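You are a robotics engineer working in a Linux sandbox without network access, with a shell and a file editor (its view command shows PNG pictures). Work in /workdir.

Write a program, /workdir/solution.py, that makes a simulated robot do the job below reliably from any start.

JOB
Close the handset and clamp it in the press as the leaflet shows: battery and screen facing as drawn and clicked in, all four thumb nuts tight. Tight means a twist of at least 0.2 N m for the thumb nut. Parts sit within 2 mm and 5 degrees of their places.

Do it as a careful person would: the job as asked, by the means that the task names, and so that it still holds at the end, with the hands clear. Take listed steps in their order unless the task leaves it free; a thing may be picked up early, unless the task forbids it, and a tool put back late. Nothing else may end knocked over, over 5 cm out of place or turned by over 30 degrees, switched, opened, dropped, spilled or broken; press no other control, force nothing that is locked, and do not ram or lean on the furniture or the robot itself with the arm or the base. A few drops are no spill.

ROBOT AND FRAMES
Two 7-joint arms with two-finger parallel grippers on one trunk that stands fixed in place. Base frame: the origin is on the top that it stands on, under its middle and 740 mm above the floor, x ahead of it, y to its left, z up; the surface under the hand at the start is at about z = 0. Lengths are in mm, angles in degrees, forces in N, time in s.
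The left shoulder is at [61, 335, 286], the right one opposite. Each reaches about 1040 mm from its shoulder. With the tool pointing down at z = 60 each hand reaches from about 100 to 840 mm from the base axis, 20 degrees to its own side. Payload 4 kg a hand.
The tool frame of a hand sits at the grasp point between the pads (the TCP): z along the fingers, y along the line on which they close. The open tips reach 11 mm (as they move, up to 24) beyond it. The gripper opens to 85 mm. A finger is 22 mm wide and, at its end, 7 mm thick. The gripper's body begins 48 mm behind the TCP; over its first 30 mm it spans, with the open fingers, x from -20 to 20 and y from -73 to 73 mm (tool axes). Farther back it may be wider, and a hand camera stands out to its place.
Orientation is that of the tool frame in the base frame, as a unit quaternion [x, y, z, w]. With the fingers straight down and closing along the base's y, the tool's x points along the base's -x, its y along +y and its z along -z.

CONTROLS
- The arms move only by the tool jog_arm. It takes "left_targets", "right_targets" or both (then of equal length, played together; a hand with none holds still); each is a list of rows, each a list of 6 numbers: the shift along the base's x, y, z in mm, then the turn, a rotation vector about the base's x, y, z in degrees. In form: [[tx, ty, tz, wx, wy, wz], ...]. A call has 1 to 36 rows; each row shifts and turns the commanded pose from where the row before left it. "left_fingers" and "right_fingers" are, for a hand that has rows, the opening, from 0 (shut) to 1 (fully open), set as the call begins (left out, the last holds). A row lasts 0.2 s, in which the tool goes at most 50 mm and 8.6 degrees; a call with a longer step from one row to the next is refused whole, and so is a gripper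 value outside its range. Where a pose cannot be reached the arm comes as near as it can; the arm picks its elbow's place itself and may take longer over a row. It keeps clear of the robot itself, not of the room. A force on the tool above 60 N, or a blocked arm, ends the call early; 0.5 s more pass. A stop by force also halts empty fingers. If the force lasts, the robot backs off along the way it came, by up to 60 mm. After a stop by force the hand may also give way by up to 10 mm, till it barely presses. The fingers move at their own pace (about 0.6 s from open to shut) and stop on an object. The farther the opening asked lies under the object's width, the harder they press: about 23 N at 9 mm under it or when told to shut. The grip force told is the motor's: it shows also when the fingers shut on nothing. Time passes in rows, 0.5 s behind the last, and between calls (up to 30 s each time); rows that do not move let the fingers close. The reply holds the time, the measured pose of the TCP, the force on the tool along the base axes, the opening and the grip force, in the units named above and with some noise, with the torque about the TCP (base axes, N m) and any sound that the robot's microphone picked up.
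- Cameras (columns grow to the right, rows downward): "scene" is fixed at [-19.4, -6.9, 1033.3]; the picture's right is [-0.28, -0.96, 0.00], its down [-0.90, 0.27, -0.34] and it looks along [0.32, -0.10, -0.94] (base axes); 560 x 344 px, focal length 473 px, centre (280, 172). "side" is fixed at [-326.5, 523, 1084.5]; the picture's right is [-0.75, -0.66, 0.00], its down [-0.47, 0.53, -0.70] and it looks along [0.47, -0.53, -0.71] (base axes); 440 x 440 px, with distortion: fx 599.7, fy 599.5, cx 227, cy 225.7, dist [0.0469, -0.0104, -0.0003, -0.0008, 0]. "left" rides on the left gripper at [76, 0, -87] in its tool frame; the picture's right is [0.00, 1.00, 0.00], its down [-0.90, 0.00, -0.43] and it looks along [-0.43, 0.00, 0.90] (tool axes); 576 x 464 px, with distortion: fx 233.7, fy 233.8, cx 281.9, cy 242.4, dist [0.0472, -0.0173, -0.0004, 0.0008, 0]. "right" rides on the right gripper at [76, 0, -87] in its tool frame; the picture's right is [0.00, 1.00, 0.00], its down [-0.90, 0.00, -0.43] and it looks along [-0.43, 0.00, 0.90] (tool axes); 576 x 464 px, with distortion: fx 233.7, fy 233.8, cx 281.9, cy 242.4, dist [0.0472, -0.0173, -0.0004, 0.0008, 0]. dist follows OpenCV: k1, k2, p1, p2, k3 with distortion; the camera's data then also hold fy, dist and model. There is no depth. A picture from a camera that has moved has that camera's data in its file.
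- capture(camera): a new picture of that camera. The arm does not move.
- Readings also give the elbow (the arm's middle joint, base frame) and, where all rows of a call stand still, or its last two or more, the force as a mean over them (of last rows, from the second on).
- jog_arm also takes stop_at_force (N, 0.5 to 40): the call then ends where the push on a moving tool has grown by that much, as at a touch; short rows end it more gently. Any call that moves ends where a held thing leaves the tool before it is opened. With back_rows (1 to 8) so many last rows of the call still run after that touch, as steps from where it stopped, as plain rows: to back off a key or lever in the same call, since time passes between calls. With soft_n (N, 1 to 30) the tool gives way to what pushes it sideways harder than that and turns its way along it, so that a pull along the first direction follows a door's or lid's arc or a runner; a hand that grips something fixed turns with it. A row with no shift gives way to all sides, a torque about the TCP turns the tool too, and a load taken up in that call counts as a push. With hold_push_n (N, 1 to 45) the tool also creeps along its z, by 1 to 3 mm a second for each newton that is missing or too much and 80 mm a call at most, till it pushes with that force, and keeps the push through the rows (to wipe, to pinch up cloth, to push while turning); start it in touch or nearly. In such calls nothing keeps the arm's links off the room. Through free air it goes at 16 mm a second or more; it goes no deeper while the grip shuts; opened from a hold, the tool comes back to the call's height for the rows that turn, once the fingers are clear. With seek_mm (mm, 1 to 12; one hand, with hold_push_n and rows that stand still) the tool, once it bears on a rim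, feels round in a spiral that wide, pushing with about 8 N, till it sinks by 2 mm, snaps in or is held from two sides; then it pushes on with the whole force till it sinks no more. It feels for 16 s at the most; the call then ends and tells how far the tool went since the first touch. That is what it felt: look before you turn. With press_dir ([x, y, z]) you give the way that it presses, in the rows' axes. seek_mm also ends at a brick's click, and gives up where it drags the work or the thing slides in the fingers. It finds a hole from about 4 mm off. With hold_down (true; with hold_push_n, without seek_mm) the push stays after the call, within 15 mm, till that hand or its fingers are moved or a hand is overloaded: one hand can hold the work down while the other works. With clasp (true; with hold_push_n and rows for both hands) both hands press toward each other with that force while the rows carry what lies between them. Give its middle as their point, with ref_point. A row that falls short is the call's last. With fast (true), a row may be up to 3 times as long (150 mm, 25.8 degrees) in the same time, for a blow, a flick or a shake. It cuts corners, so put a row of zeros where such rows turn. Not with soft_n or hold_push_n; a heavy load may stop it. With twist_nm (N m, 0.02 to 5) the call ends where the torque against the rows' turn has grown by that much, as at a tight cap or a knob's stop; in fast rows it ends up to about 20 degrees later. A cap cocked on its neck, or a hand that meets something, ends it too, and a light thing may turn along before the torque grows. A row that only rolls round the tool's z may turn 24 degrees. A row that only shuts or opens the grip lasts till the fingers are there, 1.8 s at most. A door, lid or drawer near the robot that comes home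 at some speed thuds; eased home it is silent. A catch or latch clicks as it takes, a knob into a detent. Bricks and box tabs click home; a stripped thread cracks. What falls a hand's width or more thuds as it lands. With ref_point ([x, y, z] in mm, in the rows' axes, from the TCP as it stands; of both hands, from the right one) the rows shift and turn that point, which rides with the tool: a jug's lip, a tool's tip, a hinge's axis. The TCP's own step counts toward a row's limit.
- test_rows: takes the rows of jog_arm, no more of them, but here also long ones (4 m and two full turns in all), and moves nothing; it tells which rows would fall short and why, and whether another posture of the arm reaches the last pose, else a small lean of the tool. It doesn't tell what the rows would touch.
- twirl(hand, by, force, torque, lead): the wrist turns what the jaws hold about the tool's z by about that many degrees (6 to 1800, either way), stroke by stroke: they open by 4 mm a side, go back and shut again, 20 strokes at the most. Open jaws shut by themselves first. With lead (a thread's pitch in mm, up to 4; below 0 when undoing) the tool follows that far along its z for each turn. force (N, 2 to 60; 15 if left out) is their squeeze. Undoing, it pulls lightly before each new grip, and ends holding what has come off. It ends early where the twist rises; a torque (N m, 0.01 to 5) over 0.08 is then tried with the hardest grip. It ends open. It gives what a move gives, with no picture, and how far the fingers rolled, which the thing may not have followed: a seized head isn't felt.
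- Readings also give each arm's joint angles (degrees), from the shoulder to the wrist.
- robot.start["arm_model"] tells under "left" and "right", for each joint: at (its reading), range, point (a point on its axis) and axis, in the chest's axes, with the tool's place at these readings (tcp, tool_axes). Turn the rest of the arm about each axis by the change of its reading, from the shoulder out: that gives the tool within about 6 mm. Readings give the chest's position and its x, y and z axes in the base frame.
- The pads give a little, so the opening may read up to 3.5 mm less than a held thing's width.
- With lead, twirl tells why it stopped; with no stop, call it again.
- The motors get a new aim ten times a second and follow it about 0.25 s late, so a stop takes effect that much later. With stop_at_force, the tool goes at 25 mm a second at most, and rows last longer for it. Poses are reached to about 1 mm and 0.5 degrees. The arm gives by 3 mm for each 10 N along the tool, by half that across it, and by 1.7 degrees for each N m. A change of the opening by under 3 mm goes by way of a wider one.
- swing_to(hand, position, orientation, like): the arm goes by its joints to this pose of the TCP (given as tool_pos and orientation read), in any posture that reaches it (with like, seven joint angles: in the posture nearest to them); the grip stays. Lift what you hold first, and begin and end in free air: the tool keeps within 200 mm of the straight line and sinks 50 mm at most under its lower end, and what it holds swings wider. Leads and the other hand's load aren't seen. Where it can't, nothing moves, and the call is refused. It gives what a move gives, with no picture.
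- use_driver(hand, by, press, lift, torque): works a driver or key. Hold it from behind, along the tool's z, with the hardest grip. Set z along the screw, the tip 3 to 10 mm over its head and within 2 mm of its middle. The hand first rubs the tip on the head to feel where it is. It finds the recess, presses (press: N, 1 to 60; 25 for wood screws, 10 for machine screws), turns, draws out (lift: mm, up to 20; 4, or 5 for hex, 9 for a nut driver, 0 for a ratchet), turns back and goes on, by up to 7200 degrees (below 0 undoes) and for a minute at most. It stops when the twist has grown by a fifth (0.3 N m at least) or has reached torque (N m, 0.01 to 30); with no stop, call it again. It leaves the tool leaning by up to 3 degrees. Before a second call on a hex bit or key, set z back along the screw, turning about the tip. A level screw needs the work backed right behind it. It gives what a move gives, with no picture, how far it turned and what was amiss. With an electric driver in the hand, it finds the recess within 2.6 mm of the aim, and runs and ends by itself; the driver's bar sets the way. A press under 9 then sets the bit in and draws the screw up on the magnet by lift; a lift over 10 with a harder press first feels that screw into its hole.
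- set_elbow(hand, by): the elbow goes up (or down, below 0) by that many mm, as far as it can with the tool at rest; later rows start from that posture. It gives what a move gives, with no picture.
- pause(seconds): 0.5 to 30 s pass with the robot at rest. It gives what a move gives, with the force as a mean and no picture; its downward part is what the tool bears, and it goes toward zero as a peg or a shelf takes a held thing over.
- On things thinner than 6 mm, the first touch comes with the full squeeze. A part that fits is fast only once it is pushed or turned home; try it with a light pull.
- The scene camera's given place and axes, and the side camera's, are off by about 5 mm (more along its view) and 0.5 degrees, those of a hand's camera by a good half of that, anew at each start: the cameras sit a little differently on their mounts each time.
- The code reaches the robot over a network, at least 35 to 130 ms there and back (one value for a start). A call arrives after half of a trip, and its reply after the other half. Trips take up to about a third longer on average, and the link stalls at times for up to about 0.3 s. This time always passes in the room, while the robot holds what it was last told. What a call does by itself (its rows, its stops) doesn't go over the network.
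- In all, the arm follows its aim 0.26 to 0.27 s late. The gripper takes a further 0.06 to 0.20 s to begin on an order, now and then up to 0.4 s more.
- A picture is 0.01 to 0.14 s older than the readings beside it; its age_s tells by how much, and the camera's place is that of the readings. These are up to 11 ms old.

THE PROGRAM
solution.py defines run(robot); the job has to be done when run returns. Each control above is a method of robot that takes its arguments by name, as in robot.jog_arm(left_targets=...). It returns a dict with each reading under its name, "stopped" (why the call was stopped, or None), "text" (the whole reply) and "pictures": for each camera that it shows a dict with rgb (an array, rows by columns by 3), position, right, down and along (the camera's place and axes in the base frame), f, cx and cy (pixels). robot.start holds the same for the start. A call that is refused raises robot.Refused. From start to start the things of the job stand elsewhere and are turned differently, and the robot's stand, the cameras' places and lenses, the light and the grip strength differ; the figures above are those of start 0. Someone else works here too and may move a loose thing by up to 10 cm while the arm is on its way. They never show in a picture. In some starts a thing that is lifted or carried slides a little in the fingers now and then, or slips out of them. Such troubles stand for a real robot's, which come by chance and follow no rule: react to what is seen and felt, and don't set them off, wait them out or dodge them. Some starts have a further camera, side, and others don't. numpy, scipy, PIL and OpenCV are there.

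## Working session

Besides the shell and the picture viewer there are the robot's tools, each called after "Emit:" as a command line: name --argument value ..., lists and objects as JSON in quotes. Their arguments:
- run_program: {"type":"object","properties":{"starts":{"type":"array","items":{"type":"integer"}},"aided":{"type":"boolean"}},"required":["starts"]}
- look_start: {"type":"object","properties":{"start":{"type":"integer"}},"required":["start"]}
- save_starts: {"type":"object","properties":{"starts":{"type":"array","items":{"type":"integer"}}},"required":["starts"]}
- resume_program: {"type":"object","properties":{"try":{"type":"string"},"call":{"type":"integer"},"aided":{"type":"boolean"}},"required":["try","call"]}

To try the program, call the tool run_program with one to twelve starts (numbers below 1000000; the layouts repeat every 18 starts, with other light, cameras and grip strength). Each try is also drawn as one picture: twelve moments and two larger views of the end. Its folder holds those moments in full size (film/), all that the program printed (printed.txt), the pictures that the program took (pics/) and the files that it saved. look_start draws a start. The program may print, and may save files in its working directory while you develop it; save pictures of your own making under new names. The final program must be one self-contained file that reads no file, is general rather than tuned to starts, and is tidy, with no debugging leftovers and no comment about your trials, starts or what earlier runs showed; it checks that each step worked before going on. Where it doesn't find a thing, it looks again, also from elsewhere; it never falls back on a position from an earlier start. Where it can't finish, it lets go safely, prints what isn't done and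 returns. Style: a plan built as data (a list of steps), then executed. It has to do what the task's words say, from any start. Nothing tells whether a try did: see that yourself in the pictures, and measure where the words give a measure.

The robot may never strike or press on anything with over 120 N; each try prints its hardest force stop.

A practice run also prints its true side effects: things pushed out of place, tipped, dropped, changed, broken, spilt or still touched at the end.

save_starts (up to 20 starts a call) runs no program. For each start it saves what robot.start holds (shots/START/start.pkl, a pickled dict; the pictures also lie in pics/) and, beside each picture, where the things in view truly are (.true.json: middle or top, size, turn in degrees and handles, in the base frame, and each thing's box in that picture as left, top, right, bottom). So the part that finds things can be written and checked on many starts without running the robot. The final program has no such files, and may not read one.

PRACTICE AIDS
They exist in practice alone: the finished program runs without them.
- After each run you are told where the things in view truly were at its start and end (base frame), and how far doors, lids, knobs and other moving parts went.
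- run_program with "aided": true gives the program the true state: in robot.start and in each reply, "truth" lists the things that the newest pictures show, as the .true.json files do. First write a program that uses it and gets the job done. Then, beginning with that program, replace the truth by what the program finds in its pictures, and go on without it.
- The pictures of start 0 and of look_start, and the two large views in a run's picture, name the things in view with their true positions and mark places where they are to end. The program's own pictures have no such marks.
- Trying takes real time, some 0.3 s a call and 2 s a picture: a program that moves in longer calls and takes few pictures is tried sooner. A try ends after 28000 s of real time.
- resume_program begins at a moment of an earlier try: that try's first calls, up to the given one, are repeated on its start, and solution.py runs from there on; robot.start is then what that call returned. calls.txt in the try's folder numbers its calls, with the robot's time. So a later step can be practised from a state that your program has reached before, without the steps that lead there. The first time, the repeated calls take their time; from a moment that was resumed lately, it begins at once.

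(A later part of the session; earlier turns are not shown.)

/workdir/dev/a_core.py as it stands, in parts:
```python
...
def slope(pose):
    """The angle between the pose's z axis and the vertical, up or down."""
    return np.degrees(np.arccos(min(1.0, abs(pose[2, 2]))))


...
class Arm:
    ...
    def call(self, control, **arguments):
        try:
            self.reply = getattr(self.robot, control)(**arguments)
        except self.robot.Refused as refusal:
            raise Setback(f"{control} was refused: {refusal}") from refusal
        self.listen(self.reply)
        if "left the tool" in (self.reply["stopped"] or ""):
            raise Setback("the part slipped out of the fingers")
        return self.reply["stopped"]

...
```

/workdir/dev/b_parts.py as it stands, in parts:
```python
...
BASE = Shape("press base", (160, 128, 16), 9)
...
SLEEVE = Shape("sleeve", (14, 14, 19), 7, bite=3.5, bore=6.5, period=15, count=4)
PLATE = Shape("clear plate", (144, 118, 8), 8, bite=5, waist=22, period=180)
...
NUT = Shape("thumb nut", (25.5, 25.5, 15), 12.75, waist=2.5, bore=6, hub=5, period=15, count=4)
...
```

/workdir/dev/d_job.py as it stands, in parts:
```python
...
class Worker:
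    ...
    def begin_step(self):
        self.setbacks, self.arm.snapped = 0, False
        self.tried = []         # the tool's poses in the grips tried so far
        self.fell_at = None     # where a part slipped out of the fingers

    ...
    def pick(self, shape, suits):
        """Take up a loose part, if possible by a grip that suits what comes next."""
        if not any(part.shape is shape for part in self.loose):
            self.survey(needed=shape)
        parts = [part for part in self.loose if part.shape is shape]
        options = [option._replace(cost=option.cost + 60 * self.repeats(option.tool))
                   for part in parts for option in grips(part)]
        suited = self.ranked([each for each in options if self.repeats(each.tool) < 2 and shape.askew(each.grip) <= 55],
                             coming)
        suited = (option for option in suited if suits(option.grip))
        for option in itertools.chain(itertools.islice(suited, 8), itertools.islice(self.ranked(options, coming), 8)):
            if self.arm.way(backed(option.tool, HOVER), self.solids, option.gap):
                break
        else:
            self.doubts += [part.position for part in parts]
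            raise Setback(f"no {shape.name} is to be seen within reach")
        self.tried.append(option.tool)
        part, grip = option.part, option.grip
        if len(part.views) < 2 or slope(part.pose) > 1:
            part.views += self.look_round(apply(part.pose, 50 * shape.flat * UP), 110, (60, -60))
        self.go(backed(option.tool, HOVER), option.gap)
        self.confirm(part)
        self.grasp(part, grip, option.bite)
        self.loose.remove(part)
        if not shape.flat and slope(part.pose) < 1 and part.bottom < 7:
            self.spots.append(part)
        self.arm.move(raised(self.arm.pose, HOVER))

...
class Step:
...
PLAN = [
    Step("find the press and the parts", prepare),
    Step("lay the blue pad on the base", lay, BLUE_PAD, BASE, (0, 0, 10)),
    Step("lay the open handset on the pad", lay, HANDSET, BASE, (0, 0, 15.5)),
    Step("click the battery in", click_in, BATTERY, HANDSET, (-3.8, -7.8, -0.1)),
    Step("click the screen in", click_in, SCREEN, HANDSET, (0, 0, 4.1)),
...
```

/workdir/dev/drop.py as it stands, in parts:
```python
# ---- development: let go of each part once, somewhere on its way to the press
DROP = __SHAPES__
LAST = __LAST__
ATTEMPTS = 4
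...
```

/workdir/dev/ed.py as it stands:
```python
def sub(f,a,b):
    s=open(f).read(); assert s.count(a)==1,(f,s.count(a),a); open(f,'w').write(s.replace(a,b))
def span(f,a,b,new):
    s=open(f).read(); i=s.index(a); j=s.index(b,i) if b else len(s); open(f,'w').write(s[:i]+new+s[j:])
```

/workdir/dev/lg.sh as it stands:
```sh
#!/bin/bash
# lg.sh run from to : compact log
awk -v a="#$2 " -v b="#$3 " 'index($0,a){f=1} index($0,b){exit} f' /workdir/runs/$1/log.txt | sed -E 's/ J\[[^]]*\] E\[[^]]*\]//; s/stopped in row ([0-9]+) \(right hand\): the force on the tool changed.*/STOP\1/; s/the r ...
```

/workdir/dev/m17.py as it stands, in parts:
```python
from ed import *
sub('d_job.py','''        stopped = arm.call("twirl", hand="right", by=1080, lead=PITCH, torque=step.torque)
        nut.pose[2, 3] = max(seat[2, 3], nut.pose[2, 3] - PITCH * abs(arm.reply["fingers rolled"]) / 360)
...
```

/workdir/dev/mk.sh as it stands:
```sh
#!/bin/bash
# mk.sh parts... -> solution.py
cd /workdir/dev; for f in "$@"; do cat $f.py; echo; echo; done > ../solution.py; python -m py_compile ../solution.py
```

```bash
cd /workdir/dev; cat > m18.py <<'E'
from ed import *
sub('d_job.py','''        self.loose.remove(part)
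        if not shape.flat''','''        self.loose.remove(part)
        if slope(part.pose) < 1:
            self.tried.pop()
        if not shape.flat''')
sub('d_job.py',"# the tool's poses in the grips tried so far","# the tool's poses in the grips that may have been to blame")
E
PYTHONPATH=. python m18.py; cat > drop2.py <<'E'
# no twirling in drop tests; either sleeves, or plate and nuts
_run2 = _run
def _run(robot):
    global DROP
    mode = int(abs(np.array(robot.start['right_tool_pos'])).sum() * 10 + abs(np.array(robot.start['right_contact_force'])).sum() * 10) % 2
    if mode: DROP = (SLEEVE,); del PLAN[10:]
    else:
        DROP = (PLATE, NUT)
        for k in range(12, 15): PLAN[k] = Step(PLAN[k].title, start_nut, NUT, BASE, PLAN[k].place)
    _run2(robot)
ATTEMPTS = 5
E
sed 's/__SHAPES__/()/; s/__LAST__/15/' drop.py > drop1.py; ./mk.sh a_core b_parts c_see d_job dbg truth spy drop1 drop2
```

```text
(no output)
```

Emit:
run_program --starts '[62,63,64,65,66,67,68,69,70,71]' --aided true

```text
start 62: the program ran to its end; ended at 2335 s after 1396 calls; force stops 0; side effects: none; picture: runs/042_start62/film.png
truly, at the start (base frame, mm): press base middle [345.0, -55.0, 25.0], turned -90.0 degrees; blue silicone pad middle [253.0, 91.0, 16.0], turned -93.0 degrees; red silicone pad middle [405.0, 173.0, 17.0], turned -93.0 degrees; open handset middle [400.0, 83.0, 17.0], turned -93.0 degrees; press plate middle [370.0, -206.0, 22.0], turned 77.0 degrees; stop sleeve middle [98.0, -241.0, 10.0], turned -19.0 degrees; stop sleeve middle [367.0, -329.0, 15.0], turned -114.0 degrees; stop sleeve middle [145.0, -186.0, 10.0], turned -32.0 degrees; stop sleeve middle [108.0, -198.0, 10.0], turned -123.0 degrees; long battery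 middle [336.0, 252.0, 16.0], turned -93.0 degrees; new screen middle [259.0, 181.0, 16.0], turned -93.0 degrees; thumb nut middle [485.0, -133.0, 13.0], turned 114.0 degrees; thumb nut middle [260.0, -244.0, 13.0], turned -174.0 degrees; thumb nut middle [480.0, -9.0, 8.0], turned 100.0 degrees; thumb nut middle [171.0, -93.0, 8.0], turned 27.0 degrees; leaflet middle [619.0, -118.0, 133.0], turned -89.0 degrees
truly, at the end (base frame, mm): press base middle [345.0, -55.0, 25.0], turned -90.0 degrees; blue silicone pad middle [345.0, -54.0, 18.0], turned -90.0 degrees; red silicone pad middle [345.0, -55.0, 32.0], turned -90.0 degrees; open handset middle [345.0, -54.0, 23.0], turned -90.0 degrees; press plate middle [346.0, -54.0, 52.0], turned 90.0 degrees; stop sleeve middle [397.0, -103.0, 26.0], turned -132.0 degrees; stop sleeve middle [397.0, -7.0, 26.0], turned -36.0 degrees; stop sleeve middle [294.0, -6.0, 26.0], turned -5.0 degrees; stop sleeve middle [292.0, -103.0, 26.0], turned 139.0 degrees; long battery middle [341.0, -63.0, 24.0], turned -90.0 degrees; new screen middle [345.0, -54.0, 28.0], turned -90.0 degrees; thumb nut middle [293.0, -102.0, 56.0], turned 3.0 degrees; thumb nut middle [293.0, -6.0, 56.0], turned 174.0 degrees; thumb nut middle [397.0, -7.0, 51.0], turned 112.0 degrees; thumb nut middle [106.0, -201.0, 12.0], turned 91.0 degrees; grey cloth tray middle [350.0, -590.0, 15.0], turned -90.0 degrees

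start 63: the program ran to its end; ended at 3114 s after 1629 calls; force stops 0; side effects: none; picture: runs/042_start63/film.png
truly, at the start (base frame, mm): press base middle [295.0, -55.0, 25.0], turned -90.0 degrees; blue silicone pad middle [206.0, 69.0, 16.0], turned -89.0 degrees; red silicone pad middle [351.0, 162.0, 17.0], turned -89.0 degrees; open handset middle [353.0, 72.0, 17.0], turned -89.0 degrees; press plate middle [373.0, -240.0, 22.0], turned -90.0 degrees; stop sleeve middle [437.0, -15.0, 10.0], turned -161.0 degrees; stop sleeve middle [432.0, -138.0, 15.0], turned 107.0 degrees; stop sleeve middle [269.0, -227.0, 15.0], turned 69.0 degrees; stop sleeve middle [21.0, -255.0, 10.0], turned -77.0 degrees; long battery middle [275.0, 235.0, 16.0], turned -89.0 degrees; new screen middle [204.0, 159.0, 16.0], turned -89.0 degrees; thumb nut middle [419.0, -73.0, 8.0], turned -12.0 degrees; thumb nut middle [176.0, -91.0, 8.0], turned -89.0 degrees; thumb nut middle [94.0, -149.0, 8.0], turned 176.0 degrees; thumb nut middle [128.0, -52.0, 8.0], turned 150.0 degrees; leaflet middle [564.0, -55.0, 133.0], turned -90.0 degrees
truly, at the end (base frame, mm): press base middle [295.0, -55.0, 25.0], turned -90.0 degrees; blue silicone pad middle [295.0, -55.0, 18.0], turned -90.0 degrees; red silicone pad middle [295.0, -55.0, 32.0], turned -89.0 degrees; open handset middle [295.0, -55.0, 23.0], turned -90.0 degrees; press plate middle [295.0, -55.0, 52.0], turned -89.0 degrees; stop sleeve middle [243.0, -104.0, 26.0], turned -126.0 degrees; stop sleeve middle [346.0, -7.0, 26.0], turned 159.0 degrees; stop sleeve middle [242.0, -7.0, 26.0], turned 113.0 degrees; stop sleeve middle [347.0, -102.0, 26.0], turned 89.0 degrees; long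 battery middle [291.0, -63.0, 24.0], turned -90.0 degrees; new screen middle [295.0, -55.0, 28.0], turned -90.0 degrees; thumb nut middle [432.0, -137.0, 13.0], turned -172.0 degrees; thumb nut middle [347.0, -7.0, 51.0], turned -64.0 degrees; thumb nut middle [243.0, -7.0, 56.0], turned 81.0 degrees; thumb nut middle [243.0, -103.0, 56.0], turned -170.0 degrees; grey cloth tray middle [300.0, -590.0, 15.0], turned -90.0 degrees

start 64: the program ran to its end; ended at 1980 s after 1176 calls; force stops 0; side effects: none; picture: runs/042_start64/film.png
truly, at the start (base frame, mm): press base middle [345.0, -55.0, 25.0], turned -90.0 degrees; blue silicone pad middle [280.0, 65.0, 16.0], turned -90.0 degrees; red silicone pad middle [427.0, 155.0, 17.0], turned -90.0 degrees; open handset middle [427.0, 65.0, 17.0], turned -90.0 degrees; press plate middle [423.0, -240.0, 22.0], turned -90.0 degrees; stop sleeve middle [268.0, -214.0, 15.0], turned -164.0 degrees; stop sleeve middle [193.0, -94.0, 10.0], turned 41.0 degrees; stop sleeve middle [161.0, -57.0, 10.0], turned -142.0 degrees; stop sleeve middle [304.0, -260.0, 15.0], turned 113.0 degrees; long battery middle [353.0, 230.0, 16.0], turned -90.0 degrees; new screen middle [280.0, 155.0, 16.0], turned -90.0 degrees; thumb nut middle [475.0, -58.0, 8.0], turned 71.0 degrees; thumb nut middle [119.0, 39.0, 8.0], turned 62.0 degrees; thumb nut middle [256.0, -154.0, 13.0], turned 88.0 degrees; thumb nut middle [353.0, -336.0, 13.0], turned -125.0 degrees; parts board middle [353.0, 137.0, 7.0], turned -90.0 degrees
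truly, at the end (base frame, mm): press base middle [345.0, -55.0, 25.0], turned -89.0 degrees; blue silicone pad middle [345.0, -55.0, 18.0], turned -90.0 degrees; red silicone pad middle [345.0, -55.0, 32.0], turned -89.0 degrees; open handset middle [345.0, -55.0, 23.0], turned -89.0 degrees; press plate middle [345.0, -54.0, 52.0], turned -90.0 degrees; stop sleeve middle [397.0, -103.0, 26.0], turned -108.0 degrees; stop sleeve middle [293.0, -104.0, 26.0], turned 59.0 degrees; stop sleeve middle [293.0, -7.0, 26.0], turned -126.0 degrees; stop sleeve middle [397.0, -7.0, 26.0], turned 178.0 degrees; long battery middle [341.0, -63.0, 24.0], turned -89.0 degrees; new screen middle [345.0, -55.0, 28.0], turned -90.0 degrees; thumb nut middle [397.0, -103.0, 56.0], turned -146.0 degrees; thumb nut middle [292.0, -8.0, 56.0], turned 64.0 degrees; thumb nut middle [396.0, -7.0, 51.0], turned 73.0 degrees; thumb nut middle [293.0, -104.0, 56.0], turned -157.0 degrees; grey cloth tray middle [350.0, -590.0, 15.0], turned -90.0 degrees

start 65: the program ran to its end; ended at 3068 s after 1693 calls; force stops 0; side effects: none; picture: runs/042_start65/film.png
truly, at the start (base frame, mm): press base middle [345.0, -105.0, 25.0], turned -90.0 degrees; blue silicone pad middle [240.0, 23.0, 16.0], turned -90.0 degrees; red silicone pad middle [387.0, 112.0, 17.0], turned -90.0 degrees; open handset middle [387.0, 22.0, 17.0], turned -90.0 degrees; press plate middle [417.0, -354.0, 22.0], turned 28.0 degrees; stop sleeve middle [108.0, -168.0, 10.0], turned 142.0 degrees; stop sleeve middle [390.0, -226.0, 15.0], turned 57.0 degrees; stop sleeve middle [241.0, -195.0, 15.0], turned -75.0 degrees; stop sleeve middle [438.0, -201.0, 15.0], turned 88.0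 degrees; long battery middle [314.0, 188.0, 16.0], turned -90.0 degrees; new screen middle [240.0, 113.0, 16.0], turned -90.0 degrees; thumb nut middle [211.0, -84.0, 8.0], turned -36.0 degrees; thumb nut middle [302.0, -379.0, 13.0], turned -82.0 degrees; thumb nut middle [202.0, -412.0, 10.0], turned -138.0 degrees; thumb nut middle [110.0, -220.0, 8.0], turned 70.0 degrees; leaflet middle [614.0, -105.0, 133.0], turned -90.0 degrees
truly, at the end (base frame, mm): press base middle [345.0, -104.0, 25.0], turned -90.0 degrees; blue silicone pad middle [345.0, -104.0, 18.0], turned -90.0 degrees; red silicone pad middle [346.0, -104.0, 32.0], turned -90.0 degrees; open handset middle [346.0, -104.0, 23.0], turned -90.0 degrees; press plate middle [345.0, -104.0, 52.0], turned 91.0 degrees; stop sleeve middle [398.0, -152.0, 26.0], turned 3.0 degrees; stop sleeve middle [397.0, -56.0, 26.0], turned 127.0 degrees; stop sleeve middle [293.0, -57.0, 26.0], turned -19.0 degrees; stop sleeve middle [293.0, -152.0, 26.0], turned 159.0 degrees; long battery middle [342.0, -112.0, 24.0], turned -90.0 degrees; new screen middle [346.0, -104.0, 28.0], turned -90.0 degrees; thumb nut middle [391.0, -226.0, 13.0], turned 83.0 degrees; thumb nut middle [397.0, -56.0, 51.0], turned -78.0 degrees; thumb nut middle [293.0, -56.0, 56.0], turned -23.0 degrees; thumb nut middle [293.0, -152.0, 56.0], turned -82.0 degrees; grey cloth tray middle [350.0, -640.0, 15.0], turned -90.0 degrees

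start 66: the program ran to its end; ended at 1018 s after 632 calls; force stops 0; side effects: none; picture: runs/042_start66/film.png
truly, at the start (base frame, mm): press base middle [345.0, -55.0, 25.0], turned -90.0 degrees; blue silicone pad middle [231.0, 83.0, 16.0], turned -94.0 degrees; red silicone pad middle [383.0, 163.0, 17.0], turned -94.0 degrees; open handset middle [378.0, 73.0, 17.0], turned -94.0 degrees; press plate middle [419.0, -302.0, 22.0], turned -180.0 degrees; stop sleeve middle [298.0, -368.0, 7.0], turned 178.0 degrees; stop sleeve middle [225.0, -279.0, 15.0], turned 107.0 degrees; stop sleeve middle [476.0, -56.0, 10.0], turned 130.0 degrees; stop sleeve middle [311.0, -191.0, 15.0], turned 104.0 degrees; long battery middle [315.0, 243.0, 16.0], turned -94.0 degrees; new screen middle [237.0, 173.0, 16.0], turned -94.0 degrees; thumb nut middle [134.0, -98.0, 8.0], turned 89.0 degrees; thumb nut middle [271.0, -314.0, 13.0], turned 57.0 degrees; thumb nut middle [240.0, -175.0, 13.0], turned 7.0 degrees; thumb nut middle [77.0, -250.0, 8.0], turned 21.0 degrees; leaflet middle [614.0, -55.0, 133.0], turned -90.0 degrees
truly, at the end (base frame, mm):

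start 67: the program ran to its end; ended at 2012 s after 1147 calls; force stops 0; side effects: none; picture: runs/042_start67/film.png
truly, at the start (base frame, mm): press base middle [295.0, -55.0, 25.0], turned -90.0 degrees; blue silicone pad middle [230.0, 65.0, 16.0], turned -90.0 degrees; red silicone pad middle [377.0, 155.0, 17.0], turned -90.0 degrees; open handset middle [377.0, 65.0, 17.0], turned -90.0 degrees; press plate middle [361.0, -313.0, 22.0], turned 8.0 degrees; stop sleeve middle [105.0, -164.0, 10.0], turned 103.0 degrees; stop sleeve middle [209.0, -183.0, 15.0], turned 42.0 degrees; stop sleeve middle [114.0, -128.0, 10.0], turned 147.0 degrees; stop sleeve middle [296.0, -156.0, 15.0], turned 108.0 degrees; long battery middle [303.0, 230.0, 16.0], turned -90.0 degrees; new screen middle [230.0, 155.0, 16.0], turned -90.0 degrees; thumb nut middle [88.0, -46.0, 8.0], turned 47.0 degrees; thumb nut middle [257.0, -195.0, 13.0], turned -73.0 degrees; thumb nut middle [159.0, -85.0, 8.0], turned -46.0 degrees; thumb nut middle [232.0, -284.0, 13.0], turned -155.0 degrees; leaflet middle [567.0, -71.0, 133.0], turned -90.0 degrees
truly, at the end (base frame, mm): press base middle [295.0, -55.0, 25.0], turned -90.0 degrees; blue silicone pad middle [295.0, -55.0, 18.0], turned -90.0 degrees; red silicone pad middle [295.0, -55.0, 32.0], turned -90.0 degrees; open handset middle [295.0, -54.0, 23.0], turned -90.0 degrees; press plate middle [361.0, -313.0, 22.0], turned 8.0 degrees; stop sleeve middle [361.0, -6.0, 26.0], turned -58.0 degrees; stop sleeve middle [243.0, -7.0, 26.0], turned -50.0 degrees; stop sleeve middle [244.0, -103.0, 26.0], turned 19.0 degrees; stop sleeve middle [346.0, -7.0, 26.0], turned 120.0 degrees; long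 battery middle [291.0, -63.0, 24.0], turned -90.0 degrees; new screen middle [295.0, -54.0, 28.0], turned -90.0 degrees; thumb nut middle [88.0, -46.0, 8.0], turned 47.0 degrees; thumb nut middle [259.0, -198.0, 13.0], turned -70.0 degrees; thumb nut middle [159.0, -85.0, 8.0], turned -46.0 degrees; thumb nut middle [232.0, -284.0, 13.0], turned -155.0 degrees; grey cloth tray middle [300.0, -590.0, 15.0], turned -90.0 degrees

start 68: the program ran to its end; ended at 3186 s after 1731 calls; force stops 0; side effects: none; picture: runs/042_start68/film.png
truly, at the start (base frame, mm): press base middle [345.0, -105.0, 25.0], turned -90.0 degrees; blue silicone pad middle [274.0, 23.0, 16.0], turned -91.0 degrees; red silicone pad middle [422.0, 112.0, 17.0], turned -91.0 degrees; open handset middle [421.0, 22.0, 17.0], turned -91.0 degrees; press plate middle [389.0, -300.0, 22.0], turned 0.0 degrees; stop sleeve middle [218.0, -109.0, 10.0], turned 7.0 degrees; stop sleeve middle [106.0, -206.0, 10.0], turned 140.0 degrees; stop sleeve middle [98.0, -138.0, 10.0], turned 26.0 degrees; stop sleeve middle [204.0, -389.0, 15.0], turned -121.0 degrees; long battery middle [348.0, 188.0, 16.0], turned -91.0 degrees; new screen middle [275.0, 113.0, 16.0], turned -91.0 degrees; thumb nut middle [228.0, -252.0, 13.0], turned 11.0 degrees; thumb nut middle [127.0, -44.0, 8.0], turned 53.0 degrees; thumb nut middle [139.0, -132.0, 8.0], turned -26.0 degrees; thumb nut middle [298.0, -337.0, 13.0], turned -140.0 degrees; parts board middle [347.0, 95.0, 7.0], turned -91.0 degrees
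truly, at the end (base frame, mm): press base middle [345.0, -105.0, 25.0], turned -90.0 degrees; blue silicone pad middle [346.0, -105.0, 18.0], turned -90.0 degrees; red silicone pad middle [346.0, -105.0, 32.0], turned -90.0 degrees; open handset middle [346.0, -105.0, 23.0], turned -90.0 degrees; press plate middle [346.0, -104.0, 52.0], turned 90.0 degrees; stop sleeve middle [398.0, -57.0, 26.0], turned 21.0 degrees; stop sleeve middle [397.0, -153.0, 26.0], turned 39.0 degrees; stop sleeve middle [294.0, -153.0, 26.0], turned -156.0 degrees; stop sleeve middle [294.0, -57.0, 26.0], turned -55.0 degrees; long battery middle [342.0, -113.0, 24.0], turned -91.0 degrees; new screen middle [346.0, -105.0, 28.0], turned -90.0 degrees; thumb nut middle [293.0, -153.0, 56.0], turned -38.0 degrees; thumb nut middle [109.0, -203.0, 12.0], turned 92.0 degrees; thumb nut middle [219.0, -109.0, 8.0], turned -40.0 degrees; thumb nut middle [397.0, -57.0, 51.0], turned -83.0 degrees; grey cloth tray middle [350.0, -640.0, 15.0], turned -90.0 degrees

start 69: the program ran to its end; ended at 2052 s after 1115 calls; force stops 0; side effects: none; picture: runs/042_start69/film.png
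truly, at the start (base frame, mm): press base middle [345.0, -205.0, 25.0], turned -90.0 degrees; blue silicone pad middle [190.0, -81.0, 16.0], turned -88.0 degrees; red silicone pad middle [333.0, 15.0, 17.0], turned -88.0 degrees; open handset middle [336.0, -75.0, 17.0], turned -88.0 degrees; press plate middle [409.0, -436.0, 22.0], turned -165.0 degrees; stop sleeve middle [236.0, -196.0, 10.0], turned 31.0 degrees; stop sleeve middle [455.0, -202.0, 10.0], turned -61.0 degrees; stop sleeve middle [257.0, -411.0, 15.0], turned -7.0 degrees; stop sleeve middle [134.0, -443.0, 10.0], turned -42.0 degrees; long battery middle [256.0, 87.0, 16.0], turned -88.0 degrees; new screen middle [186.0, 9.0, 16.0], turned -88.0 degrees; thumb nut middle [463.0, -107.0, 8.0], turned 54.0 degrees; thumb nut middle [172.0, -236.0, 8.0], turned 146.0 degrees; thumb nut middle [215.0, -334.0, 13.0], turned 176.0 degrees; thumb nut middle [123.0, -396.0, 8.0], turned 59.0 degrees; parts board middle [260.0, -6.0, 7.0], turned -88.0 degrees
truly, at the end (base frame, mm): press base middle [346.0, -205.0, 25.0], turned -90.0 degrees; blue silicone pad middle [346.0, -205.0, 18.0], turned -90.0 degrees; red silicone pad middle [346.0, -204.0, 32.0], turned -90.0 degrees; open handset middle [346.0, -205.0, 23.0], turned -90.0 degrees; press plate middle [345.0, -205.0, 52.0], turned -90.0 degrees; stop sleeve middle [293.0, -253.0, 26.0], turned -71.0 degrees; stop sleeve middle [398.0, -157.0, 26.0], turned 28.0 degrees; stop sleeve middle [294.0, -157.0, 26.0], turned 108.0 degrees; stop sleeve middle [398.0, -253.0, 26.0], turned -49.0 degrees; long battery middle [342.0, -213.0, 24.0], turned -90.0 degrees; new screen middle [346.0, -205.0, 28.0], turned -90.0 degrees; thumb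 nut middle [398.0, -157.0, 51.0], turned -169.0 degrees; thumb nut middle [294.0, -157.0, 56.0], turned 143.0 degrees; thumb nut middle [293.0, -253.0, 56.0], turned 125.0 degrees; thumb nut middle [60.0, -353.0, 8.0], turned 59.0 degrees; parts board middle [353.0, -395.0, 3.0], turned -90.0 degrees

start 70: the program ran to its end; ended at 2176 s after 1180 calls; force stops 0; side effects: none; picture: runs/042_start70/film.png
truly, at the start (base frame, mm): press base middle [345.0, -405.0, 25.0], turned -90.0 degrees; blue silicone pad middle [237.0, -261.0, 16.0], turned -91.0 degrees; red silicone pad middle [386.0, -174.0, 17.0], turned -91.0 degrees; open handset middle [384.0, -264.0, 17.0], turned -91.0 degrees; press plate middle [418.0, -648.0, 22.0], turned 93.0 degrees; stop sleeve middle [132.0, -579.0, 10.0], turned -157.0 degrees; stop sleeve middle [451.0, -361.0, 10.0], turned 92.0 degrees; stop sleeve middle [185.0, -608.0, 10.0], turned -86.0 degrees; stop sleeve middle [143.0, -436.0, 10.0], turned 88.0 degrees; long battery middle [313.0, -97.0, 16.0], turned -91.0 degrees; new screen middle [239.0, -171.0, 16.0], turned -91.0 degrees; thumb nut middle [303.0, -510.0, 13.0], turned 33.0 degrees; thumb nut middle [99.0, -679.0, 8.0], turned -4.0 degrees; thumb nut middle [111.0, -500.0, 8.0], turned 114.0 degrees; thumb nut middle [210.0, -432.0, 8.0], turned -59.0 degrees; red scrap tray middle [365.0, 20.0, 15.0], turned -90.0 degrees
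truly, at the end (base frame, mm): press base middle [345.0, -405.0, 25.0], turned -90.0 degrees; blue silicone pad middle [346.0, -405.0, 18.0], turned -90.0 degrees; red silicone pad middle [345.0, -405.0, 32.0], turned -90.0 degrees; open handset middle [346.0, -405.0, 23.0], turned -90.0 degrees; press plate middle [346.0, -404.0, 52.0], turned 90.0 degrees; stop sleeve middle [293.0, -357.0, 26.0], turned -164.0 degrees; stop sleeve middle [397.0, -357.0, 26.0], turned 3.0 degrees; stop sleeve middle [294.0, -453.0, 26.0], turned -108.0 degrees; stop sleeve middle [397.0, -453.0, 26.0], turned 69.0 degrees; long battery middle [342.0, -413.0, 24.0], turned -89.0 degrees; new screen middle [346.0, -405.0, 28.0], turned -90.0 degrees; thumb nut middle [397.0, -357.0, 51.0], turned 6.0 degrees; thumb nut middle [293.0, -357.0, 56.0], turned -68.0 degrees; thumb nut middle [397.0, -453.0, 56.0], turned 84.0 degrees; thumb nut middle [293.0, -453.0, 56.0], turned -7.0 degrees; parts board middle [353.0, -595.0, 3.0], turned -90.0 degrees

start 71: the program ran to its end; ended at 1248 s after 797 calls; force stops 0; side effects: none; picture: runs/042_start71/film.png
truly, at the start (base frame, mm): press base middle [345.0, -105.0, 25.0], turned -90.0 degrees; blue silicone pad middle [253.0, 39.0, 16.0], turned -94.0 degrees; red silicone pad middle [406.0, 118.0, 17.0], turned -94.0 degrees; open handset middle [400.0, 28.0, 17.0], turned -94.0 degrees; press plate middle [411.0, -375.0, 22.0], turned 100.0 degrees; stop sleeve middle [151.0, -171.0, 10.0], turned 70.0 degrees; stop sleeve middle [171.0, -275.0, 10.0], turned -125.0 degrees; stop sleeve middle [154.0, -338.0, 10.0], turned -8.0 degrees; stop sleeve middle [424.0, -280.0, 15.0], turned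 142.0 degrees; long battery middle [338.0, 198.0, 16.0], turned -94.0 degrees; new screen middle [259.0, 129.0, 16.0], turned -94.0 degrees; thumb nut middle [111.0, -193.0, 8.0], turned 94.0 degrees; thumb nut middle [483.0, -185.0, 13.0], turned 118.0 degrees; thumb nut middle [197.0, -188.0, 10.0], turned 161.0 degrees; thumb nut middle [286.0, -268.0, 13.0], turned -104.0 degrees; parts board middle [353.0, -295.0, 3.0], turned -90.0 degrees
truly, at the end (base frame, mm): press base middle [345.0, -105.0, 25.0], turned -90.0 degrees; blue silicone pad middle [345.0, -105.0, 18.0], turned -90.0 degrees; red silicone pad middle [345.0, -105.0, 32.0], turned -90.0 degrees; open handset middle [345.0, -105.0, 23.0], turned -90.0 degrees; press plate middle [345.0, -105.0, 52.0], turned 90.0 degrees; stop sleeve middle [293.0, -153.0, 26.0], turned -51.0 degrees; stop sleeve middle [293.0, -56.0, 26.0], turned -95.0 degrees; stop sleeve middle [397.0, -153.0, 26.0], turned -86.0 degrees; stop sleeve middle [396.0, -56.0, 26.0], turned -164.0 degrees; long battery middle [341.0, -113.0, 24.0], turned -90.0 degrees; new screen middle [345.0, -105.0, 28.0], turned -90.0 degrees; thumb nut middle [111.0, -193.0, 8.0], turned 94.0 degrees; thumb nut middle [483.0, -185.0, 13.0], turned 118.0 degrees; thumb nut middle [197.0, -188.0, 10.0], turned 161.0 degrees; thumb nut middle [286.0, -268.0, 13.0], turned -104.0 degrees; grey cloth tray middle [350.0, -640.0, 15.0], turned -90.0 degrees
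```

```bash
cd /workdir/runs; for s in 62 63 64 65 66 67 68 69 70 71; do echo "##### $s"; grep "===\|PRINT\|DROPPED\|Traceback" 042_start$s/log.txt | awk '/DROPPED/{f=1} f' | sed -E 's/PRINT [^:]*: /  ! /; s/\(call ([0-9]+).*/\1/; s/the part slipped out of the fingers/slip/' | grep -v "test drop" | cut -c1-75 | tr '\n' '|' | sed 's/|===/\n===/g'; echo; done
```

```text
##### 62
DROPPED clear plate at [  6.4 -37.8 125. ]
=== screw on nut 1  536|DROPPED thumb nut at [-45.3  10.8 101.4]
=== screw on nut 2  630|DROPPED thumb nut at [-18.1 -52.8 113.6]
=== screw on nut 3  730|DROPPED thumb nut at [-46.1  38.4 119.5]
=== screw on nut 4  869|  ! the thumb nut is not where it was seen|  ! no thumb nut is to be seen within reach|  ! no thumb nut is to be seen within reach|  ! no thumb nut is to be seen within reach|  ! no thumb nut is to be seen within reach|  ! screw on nut 4|
##### 63
DROPPED clear plate at [ 22.3 -54.2 123.9]
=== screw on nut 1  442|DROPPED thumb nut at [94.1  9.1 94. ]
=== screw on nut 2  545|DROPPED thumb nut at [-51.9 -47.9 120.1]
=== screw on nut 3  695|DROPPED thumb nut at [-11.2  19.7 118. ]
=== screw on nut 4  806|  ! no grip brings the thumb nut to its place|  ! no grip brings the thumb nut to its place|  ! no grip brings the thumb nut to its place|  ! no grip brings the thumb nut to its place|  ! no grip brings the thumb nut to its place|  ! screw on nut 4|
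##### 64
DROPPED clear plate at [ 38.8 -92.5 116.6]|  ! the clear plate is not seen in its place
=== screw on nut 1  439|DROPPED thumb nut at [ 39.7 -43.6 108.8]
=== screw on nut 2  567|DROPPED thumb nut at [-44.6 -46.4 118.3]
=== screw on nut 3  710|DROPPED thumb nut at [-104.    61.6  106.5]|  ! the fingers did not get hold of the thumb nut
=== screw on nut 4  976|  ! the thumb nut is not where it was seen|PRINT The handset is closed and clamped.|
##### 65
DROPPED clear plate at [  4.3 -15.8 132.5]
=== screw on nut 1  357|DROPPED thumb nut at [ 51.7  47.8 120. ]|  ! the nut did not find its stud
=== screw on nut 2  495|DROPPED thumb nut at [-28.1 -66.3 109.6]
=== screw on nut 3  627|DROPPED thumb nut at [-32.1  12.7 117.7]|  ! slip
=== screw on nut 4  977|  ! no grip brings the thumb nut to its place|  ! no grip brings the thumb nut to its place|  ! slip|  ! no grip brings the thumb nut to its place|  ! no grip brings the thumb nut to its place|  ! screw on nut 4|
##### 66
DROPPED sleeve at [ -20.3 -105.4   87. ]
=== put sleeve 2 on its stud  323|DROPPED sleeve at [ -96.1 -169.9   88.7]
=== put sleeve 3 on its stud  414|DROPPED sleeve at [-56.   29.5  94.3]
=== put sleeve 4 on its stud  510|DROPPED sleeve at [ 54.8 -65.7  96. ]|PRINT The handset is closed and clamped.|
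##### 67
DROPPED sleeve at [35.7  0.6 98.8]
=== put sleeve 2 on its stud  447|DROPPED sleeve at [-68.4 -88.8  94.3]
=== put sleeve 3 on its stud  528|DROPPED sleeve at [-152.5  -65.8   84. ]|  ! the fingers met something on their way down
=== put sleeve 4 on its stud  685|DROPPED sleeve at [ 38.2 -64.1 280. ]|  ! no sleeve is to be seen within reach|  ! no sleeve is to be seen within reach|  ! no sleeve is to be seen within reach|  ! the sleeve is not where it was seen|  ! put sleeve 4 on its stud|
##### 68
DROPPED clear plate at [  3.7 -16.2 131.8]
=== screw on nut 1  454|DROPPED thumb nut at [-41.5  51.4 105.7]
=== screw on nut 2  555|DROPPED thumb nut at [-109.8  -15.    86.8]
=== screw on nut 3  694|  ! no grip brings the thumb nut to its place|  ! no grip brings the thumb nut to its place|  ! no grip brings the thumb nut to its place|  ! no grip brings the thumb nut to its place|  ! no grip brings the thumb nut to its place|  ! screw on nut 3; screw on nut 4|
##### 69
DROPPED clear plate at [  36.2 -131.2  113.9]
=== screw on nut 1  383|DROPPED thumb nut at [101.8  84.7  86.8]
=== screw on nut 2  492|  ! slip
=== screw on nut 3  579|DROPPED thumb nut at [77.  11.9 92. ]
=== screw on nut 4  699|  ! the thumb nut is not where it was seen|  ! no thumb nut is to be seen within reach|  ! no thumb nut is to be seen within reach|  ! no thumb nut is to be seen within reach|  ! no thumb nut is to be seen within reach|  ! screw on nut 4|
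##### 70
DROPPED clear plate at [ 26.3 -87.2 122.4]
=== screw on nut 1  381|DROPPED thumb nut at [-190.9 -213.6   83.8]
=== screw on nut 2  548|DROPPED thumb nut at [-11.9 -24.3 117. ]
=== screw on nut 3  731|DROPPED thumb nut at [ 25.8  47.6 114.9]
=== screw on nut 4  966|  ! the thumb nut is not where it was seen|PRINT The handset is closed and clamped.|
##### 71
DROPPED clear plate at [  52.9 -217.9  104.9]|  ! the clear plate is not seen in its place|  ! the clear plate is not seen in its place|  ! the clear plate is not seen in its place|  ! the clear plate is not seen in its place|  ! lay the clear plate on; screw on nut 1; screw on nut 2; screw on nut 3;|
```

```bash
cd /workdir/dev; F='fing=85\|capture\|set_e\|@   measure\|check_press'; ./lg.sh 042_start63 806 1010 150 | grep -v "$F" | grep -v "^  #[0-9]* j1 t" | head -75
```

```text
  #806 j2 t1413/2022 [241.9, -7.3, 123.7] h-32.3 tilt0.5 gap33.3 F[ 0  0 -2] 
=== screw on nut 4  (call 806, t 1413)
  #815 j24 fing=44 t1436/2057 [425.0, -57.9, 70.6] h170.7 tilt31.5 gap43.2 F[0 0 0] 
@ confirm thumb nut at [460.5 -49.7  15. ] slope 43.8 err [-0.5  0.3  1. ] yaw 0.0 ttilt 132
  #820 j5 stop=6 t1444/2063 [448.3, -50.9, 30.6] h171.3 tilt30.2 gap43.2 F[ 0  0 -1] 
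  #821 j1 fing=20 t1445/2064 [448.2, -50.9, 30.6] h171.3 tilt30.2 gap25.4 F[0 0 0] 
  #822 j2 t1446/2065 [448.6, -51.9, 79.5] h171.0 tilt30.4 gap25.4 F[ 0  1 -2] 
  #823 j19 t1472/2157 [431.4, -138.4, 80.8] h20.9 tilt14.0 gap25.4 F[1 0 0] 
  #826 j9 stop=4 t1478/2163 [431.2, -138.8, 32.7] h20.4 tilt13.9 gap25.4 F[ 0  0 -1] STOP8
@ lower short 7.4
  #827 j1 fing=34 t1479/2164 [431.1, -138.8, 32.6] h20.4 tilt13.9 gap34.1 F[-1  0  0] 
  #828 j2 t1480/2165 [431.7, -139.3, 81.1] h20.4 tilt13.9 gap34.1 F[-1  0  0] 
@ set_aside 
  #838 j8 fing=44 t1494/2182 [431.1, -140.0, 79.3] h29.9 tilt2.5 gap43.9 F[0 0 0] 
@ confirm thumb nut at [ 433.4 -138.1   13.6] slope 0.0 err [ 0.4 -0.1  0.6] yaw 0.0 ttilt 180
  #842 j5 stop=6 t1498/2186 [432.4, -139.0, 29.8] h29.9 tilt2.3 gap43.9 F[0 1 0] 
  #845 j1 fing=20 t1501/2188 [431.7, -137.9, 31.0] h29.9 tilt2.7 gap23.9 F[0 0 0] 
  #846 j2 t1502/2190 [431.8, -138.1, 79.7] h29.9 tilt2.7 gap23.9 F[ 0  0 -1] 
  #849 j9 stop=4 t1521/2241 [430.9, -138.7, 30.5] h29.9 tilt2.3 gap23.9 F[-1  0  0] STOP7
@ lower short 7.7
  #850 j1 fing=34 t1522/2242 [431.2, -138.6, 30.4] h29.9 tilt2.4 gap33.9 F[1 0 0] 
  #851 j2 t1524/2242 [431.4, -138.1, 78.6] h29.9 tilt2.4 gap33.9 F[-1  0  1] 
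@ set_aside 
  #861 j8 fing=44 t1537/2257 [431.7, -138.6, 79.1] h30.3 tilt2.4 gap43.2 F[0 0 0] 
@ confirm thumb nut at [ 432.7 -137.8   13.6] slope 0.0 err [-0.3  0.2  0.6] yaw 0.0 ttilt 180
  #865 j5 stop=6 t1541/2261 [430.9, -139.3, 29.4] h30.1 tilt2.3 gap43.2 F[ 0  0 -1] 
  #867 j1 fing=20 t1544/2263 [432.0, -138.1, 31.1] h30.2 tilt2.7 gap23.9 F[0 0 0] 
  #868 j2 t1545/2264 [431.4, -138.0, 79.5] h30.2 tilt2.6 gap23.9 F[0 0 0] 
  #871 j9 stop=4 t1566/2341 [431.4, -137.9, 30.8] h29.5 tilt2.3 gap23.9 F[0 0 0] STOP7
@ lower short 7.7
  #872 j1 fing=34 t1568/2342 [432.3, -138.1, 31.0] h29.5 tilt2.3 gap33.5 F[1 1 0] 
  #873 j2 t1569/2343 [431.6, -138.4, 79.7] h29.5 tilt2.6 gap33.5 F[0 0 0] 
@ set_aside 
  #883 j8 fing=44 t1582/2360 [432.5, -138.1, 78.6] h30.7 tilt0.1 gap43.7 F[0 0 0] 
@ confirm thumb nut at [ 432.6 -137.7   13.6] slope 0.0 err [0.6 0.3 0.6] yaw 0.0 ttilt 180
  #887 j5 stop=6 t1586/2364 [433.0, -138.9, 30.1] h30.5 tilt0.1 gap43.7 F[1 0 0] 
  #890 j1 fing=20 t1589/2367 [432.7, -138.2, 30.1] h30.5 tilt0.5 gap24.4 F[0 0 0] 
  #891 j2 t1590/2368 [432.5, -138.7, 79.2] h30.5 tilt0.4 gap24.4 F[ 1  0 -2] 
  #892 j2 t1608/2419 [432.6, -137.5, 77.5] h44.8 tilt0.4 gap24.0 F[0 1 0] 
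  #894 j9 stop=4 t1610/2423 [432.2, -136.9, 30.2] h44.8 tilt0.1 gap24.0 F[0 1 1] STOP6
@ lower short 8.2
  #895 j1 fing=34 t1611/2424 [432.2, -137.0, 30.2] h45.3 tilt0.1 gap33.8 F[ 0  0 -1] 
  #896 j2 t1612/2424 [432.6, -137.5, 79.4] h45.3 tilt0.0 gap33.8 F[ 0  1 -1] 
@ set_aside 
  #906 j8 fing=44 t1626/2438 [432.9, -137.5, 79.3] h30.3 tilt0.3 gap43.1 F[ 0  0 -1] 
@ confirm thumb nut at [ 431.5 -137.8   13.6] slope 0.0 err [0.5 0.2 0.6] yaw 0.0 ttilt 180
  #910 j5 stop=6 t1629/2442 [431.8, -138.0, 30.2] h30.4 tilt0.3 gap43.1 F[0 0 0] 
  #911 j1 fing=20 t1630/2443 [431.7, -138.1, 30.0] h30.4 tilt0.3 gap25.7 F[-1 -1  0] 
  #912 j2 t1632/2444 [431.5, -138.8, 78.3] h30.3 tilt0.3 gap25.7 F[-1  1  0] 
  #913 j2 t1651/2506 [432.6, -136.6, 77.8] h45.4 tilt0.0 gap25.7 F[0 0 0] 
  #915 j9 stop=4 t1654/2510 [433.0, -138.0, 29.8] h44.8 tilt0.1 gap25.7 F[1 0 1] STOP7
@ lower short 7.6
  #916 j1 fing=34 t1655/2511 [433.0, -138.0, 29.7] h44.8 tilt0.1 gap34.0 F[ 0 -1  0] 
  #917 j2 t1657/2512 [433.3, -137.7, 77.8] h44.8 tilt0.1 gap34.0 F[ 0 -1  0] 
@ set_aside 
SETBACK in bring no grip brings the thumb nut to its place
PRINT screw on nut 4: no grip brings the thumb nut to its place
  #929 j10 stop=10 t1672/2524 [392.2, -115.4, 159.1] h-30.1 tilt0.2 gap85.2 F[0 0 0] 
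@ recover 
@ inspect thumb nut NOT SEEN
@ survey 
@    thumb nut [ 433.7 -137.8   13.8] slope 3 score 0.68 n6
  #984 j8 fing=44 t1755/2626 [435.2, -138.0, 77.5] h31.2 tilt0.7 gap43.3 F[ 1 -1  0] 
@ confirm thumb nut at [ 433.  -138.1   13.3] slope 0.0 err [ 0.  -0.1  0.3] yaw 0.0 ttilt 180
  #988 j6 stop=6 t1759/2630 [433.3, -136.9, 28.8] h31.5 tilt2.6 gap43.3 F[ 0  0 -1] 
  #995 j1 fing=20 t1765/2633 [434.2, -137.4, 29.4] h31.5 tilt2.8 gap26.1 F[0 0 0] 
  #996 j2 t1766/2634 [434.4, -137.2, 77.8] h31.5 tilt2.8 gap26.1 F[ 0 -1 -1] 
  #997 j2 t1788/2697 [432.8, -136.8, 77.2] h46.4 tilt2.5 gap26.1 F[1 0 0] 
  #999 j9 stop=4 t1791/2699 [434.0, -137.1, 29.4] h46.3 tilt2.5 gap26.1 F[0 0 0] STOP7
@ lower short 7.9
  #1000 j1 fing=34 t1792/2699 [433.9, -137.1, 29.3] h46.2 tilt2.5 gap33.9 F[0 1 1] 
  #1001 j2 t1793/2700 [433.6, -137.5, 76.8] h46.3 tilt2.5 gap33.9 F[ 0  0 -1] 
```

```bash
cd /workdir/dev; F='fing=85\|capture\|set_e\|@   measure\|check_press'; for s in 65 68; do echo "#### $s"; awk '/=== screw on nut/{n++} n>='$([ $s = 65 ] && echo 4 || echo 3) ../runs/042_start$s/log.txt | grep "@ confirm\|@ gauge\|@ lower\|PRINT\|@    \|fing=[12]" | sed -E 's/ J\[.*//; s/ cpu.*//; s/ F\[.*//; s/jog_a targ=/j/' | cut -c1-130 | head -32; done; echo '#### 62'; awk '/=== screw on nut/{n++} n>=4' ../runs/042_start62/log.txt | grep "@ confirm\|@ gauge\|@ lower\|PRINT\|@    \|fing=[12]" | sed -E 's/ J\[.*//; s/ cpu.*//; s/ F\[.*//; s/jog_a targ=/j/' | cut -c1-130 | head -30;  echo '#### 69'; awk '/=== screw on nut/{n++} n>=4' ../runs/042_start69/log.txt | grep "@ confirm\|@ gauge\|@ lower\|PRINT\|@    \|fing=[12]" | sed -E 's/ J\[.*//; s/ cpu.*//; s/ F\[.*//; s/jog_a targ=/j/' | cut -c1-130 | head -30
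```

```text
#### 65
@ confirm thumb nut at [443.2 -71.5   7.7] slope 0.0 err [-0.8 -0.5 -0.3] yaw 0.0 ttilt 180
  #991 j1 fing=17 t1684/2556 [441.6, -71.9, 24.5] h3.6 tilt2.4 gap25.2
@ lower short 8.8
@ confirm thumb nut at [ 390.2 -225.1   12.5] slope 0.0 err [-0.8 -0.1 -0.5] yaw 0.0 ttilt 180
  #1012 j1 fing=17 t1724/2632 [390.4, -225.3, 29.2] h14.5 tilt0.1 gap24.1
@ lower short 7.9
@ confirm thumb nut at [ 390.3 -226.7   12.5] slope 0.0 err [-0.7 -0.7 -0.5] yaw 0.0 ttilt 180
  #1037 j1 fing=17 t1767/2700 [390.8, -226.9, 29.3] h14.7 tilt0.4 gap24.0
@ lower short 7.7
@ confirm thumb nut at [ 388.1 -227.    12.5] slope 0.0 err [-0.9  0.  -0.5] yaw 0.0 ttilt 180
  #1064 j1 fing=17 t1812/2776 [387.9, -227.0, 29.6] h15.3 tilt0.2 gap24.1
@ lower short 7.7
@ confirm thumb nut at [ 389.9 -226.5   12.5] slope 0.0 err [-1.1 -0.5 -0.5] yaw 0.0 ttilt 180
  #1086 j1 fing=17 t1854/2862 [389.9, -226.7, 29.1] h15.6 tilt0.5 gap23.7
@ lower short 8.1
PRINT screw on nut 4: no grip brings the thumb nut to its place
@    thumb nut [ 389.9 -225.4   13.2] slope 3 score 0.52 n6
@ confirm thumb nut at [ 388.7 -226.2   12.6] slope 0.0 err [-1.3 -0.2 -0.4] yaw 0.0 ttilt 180
  #1154 j1 fing=17 t1960/2981 [390.9, -225.1, 29.6] h26.5 tilt4.8 gap25.4
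@ lower short 8.5
@ confirm thumb nut at [ 389.5 -225.8   12.5] slope 0.0 err [-0.5  0.2 -0.5] yaw 0.0 ttilt 180
  #1175 j1 fing=17 t2006/3079 [389.3, -226.2, 29.7] h14.9 tilt0.3 gap25.5
@ lower short 8.0
@ confirm thumb nut at [ 390.2 -225.8   12.5] slope 0.0 err [-0.8  0.2 -0.5] yaw 0.0 ttilt 180
  #1196 j1 fing=17 t2050/3150 [390.0, -225.8, 29.1] h15.1 tilt0.2 gap25.4
@ lower short 8.2
@ confirm thumb nut at [ 389.1 -226.7   12.5] slope 0.0 err [-0.9  0.3 -0.5] yaw 0.0 ttilt 180
  #1224 j1 fing=17 t2102/3225 [389.2, -226.8, 29.8] h14.5 tilt0.0 gap25.5
@ lower short 7.8
@ confirm thumb nut at [ 389.2 -225.5   12.5] slope 0.0 err [-0.8 -0.5 -0.5] yaw 0.0 ttilt 180
  #1248 j1 fing=17 t2150/3294 [388.8, -226.1, 28.8] h15.1 tilt0.3 gap25.4
@ lower short 8.1
#### 68
@ confirm thumb nut at [294.5 -24.8  11.7] slope 15.7 err [0.5 1.2 0.7] yaw 0.0 ttilt 162
  #712 j1 fing=18 t1255/2031 [297.4, -13.8, 31.1] h87.2 tilt19.3 gap23.9
@ lower short 11.6
@ confirm thumb nut at [ 215.8 -149.7    8.1] slope 0.0 err [-0.2  0.3  0.1] yaw 0.0 ttilt 180
  #742 j1 fing=18 t1331/2224 [217.0, -148.0, 25.1] h48.3 tilt4.9 gap23.9
@ lower short 8.4
@ confirm thumb nut at [ 217.5 -109.3    7.5] slope 0.0 err [ 0.5 -0.3 -0.5] yaw 0.0 ttilt 180
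  #770 j1 fing=18 t1373/2291 [217.9, -108.8, 24.0] h60.5 tilt0.2 gap25.3
@ lower short 8.1
@ confirm thumb nut at [ 218.  -109.1    7.5] slope 0.0 err [-0.  -0.1 -0.5] yaw 0.0 ttilt 180
  #792 j1 fing=18 t1406/2352 [218.2, -109.6, 23.9] h45.6 tilt0.1 gap23.9
@ lower short 8.5
@ confirm thumb nut at [ 218.5 -109.3    7.5] slope 0.0 err [-0.5 -0.3 -0.5] yaw 0.0 ttilt 180
  #818 j1 fing=18 t1446/2436 [218.7, -109.8, 24.2] h44.8 tilt0.4 gap25.7
@ lower short 7.6
PRINT screw on nut 3: no grip brings the thumb nut to its place
@    thumb nut [ 219.8 -108.1    8.4] slope 1 score 0.65 n20
@ confirm thumb nut at [ 219.9 -108.3    8.2] slope 0.0 err [ 0.9 -0.3  0.2] yaw 0.0 ttilt 180
  #945 j1 fing=18 t1681/2889 [219.3, -107.4, 25.4] h127.0 tilt2.6 gap23.9
@ lower short 8.3
@ confirm thumb nut at [ 218.7 -110.1    7.5] slope 0.0 err [-0.3 -1.1 -0.5] yaw 0.0 ttilt 180
  #967 j1 fing=18 t1719/2943 [218.3, -109.9, 24.2] h44.8 tilt0.1 gap25.6
@ lower short 7.8
@ confirm thumb nut at [ 217.6 -108.9    7.5] slope 0.0 err [-0.4 -0.9 -0.5] yaw 0.0 ttilt 180
  #994 j1 fing=18 t1759/2983 [217.4, -109.6, 24.3] h60.3 tilt0.2 gap25.7
@ lower short 7.6
@ confirm thumb nut at [ 218.8 -108.3    7.5] slope 0.0 err [-0.2 -0.3 -0.5] yaw 0.0 ttilt 180
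  #1022 j1 fing=18 t1801/3042 [218.1, -107.6, 23.9] h45.0 tilt0.1 gap25.5
@ lower short 8.0
@ confirm thumb nut at [ 218.4 -108.9    7.5] slope 0.0 err [ 0.4 -0.9 -0.5] yaw 0.0 ttilt 180
  #1045 j1 fing=18 t1842/3111 [218.8, -108.6, 24.1] h44.5 tilt0.1 gap24.3
@ lower short 7.6
#### 62
PRINT screw on nut 4: the thumb nut is not where it was seen
@    thumb nut [287.3 -42.9  55.4] slope 90 score 0.33 n19
@ confirm thumb nut at [286.7 -43.3  55.4] slope 90.0 err [-0.3 -0.3  0.4] yaw 0.0 ttilt 90
  #997 j1 fing=20 t1650/2550 [290.7, -50.7, 72.6] h119.5 tilt14.4 gap24.0
@ lower short 8.5
PRINT screw on nut 4: no thumb nut is to be seen within reach
PRINT screw on nut 4: no thumb nut is to be seen within reach
PRINT screw on nut 4: no thumb nut is to be seen within reach
PRINT screw on nut 4: no thumb nut is to be seen within reach
PRINT Not done: screw on nut 4
#### 69
PRINT screw on nut 4: the thumb nut is not where it was seen
PRINT screw on nut 4: no thumb nut is to be seen within reach
PRINT screw on nut 4: no thumb nut is to be seen within reach
PRINT screw on nut 4: no thumb nut is to be seen within reach
PRINT screw on nut 4: no thumb nut is to be seen within reach
PRINT Not done: screw on nut 4
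```

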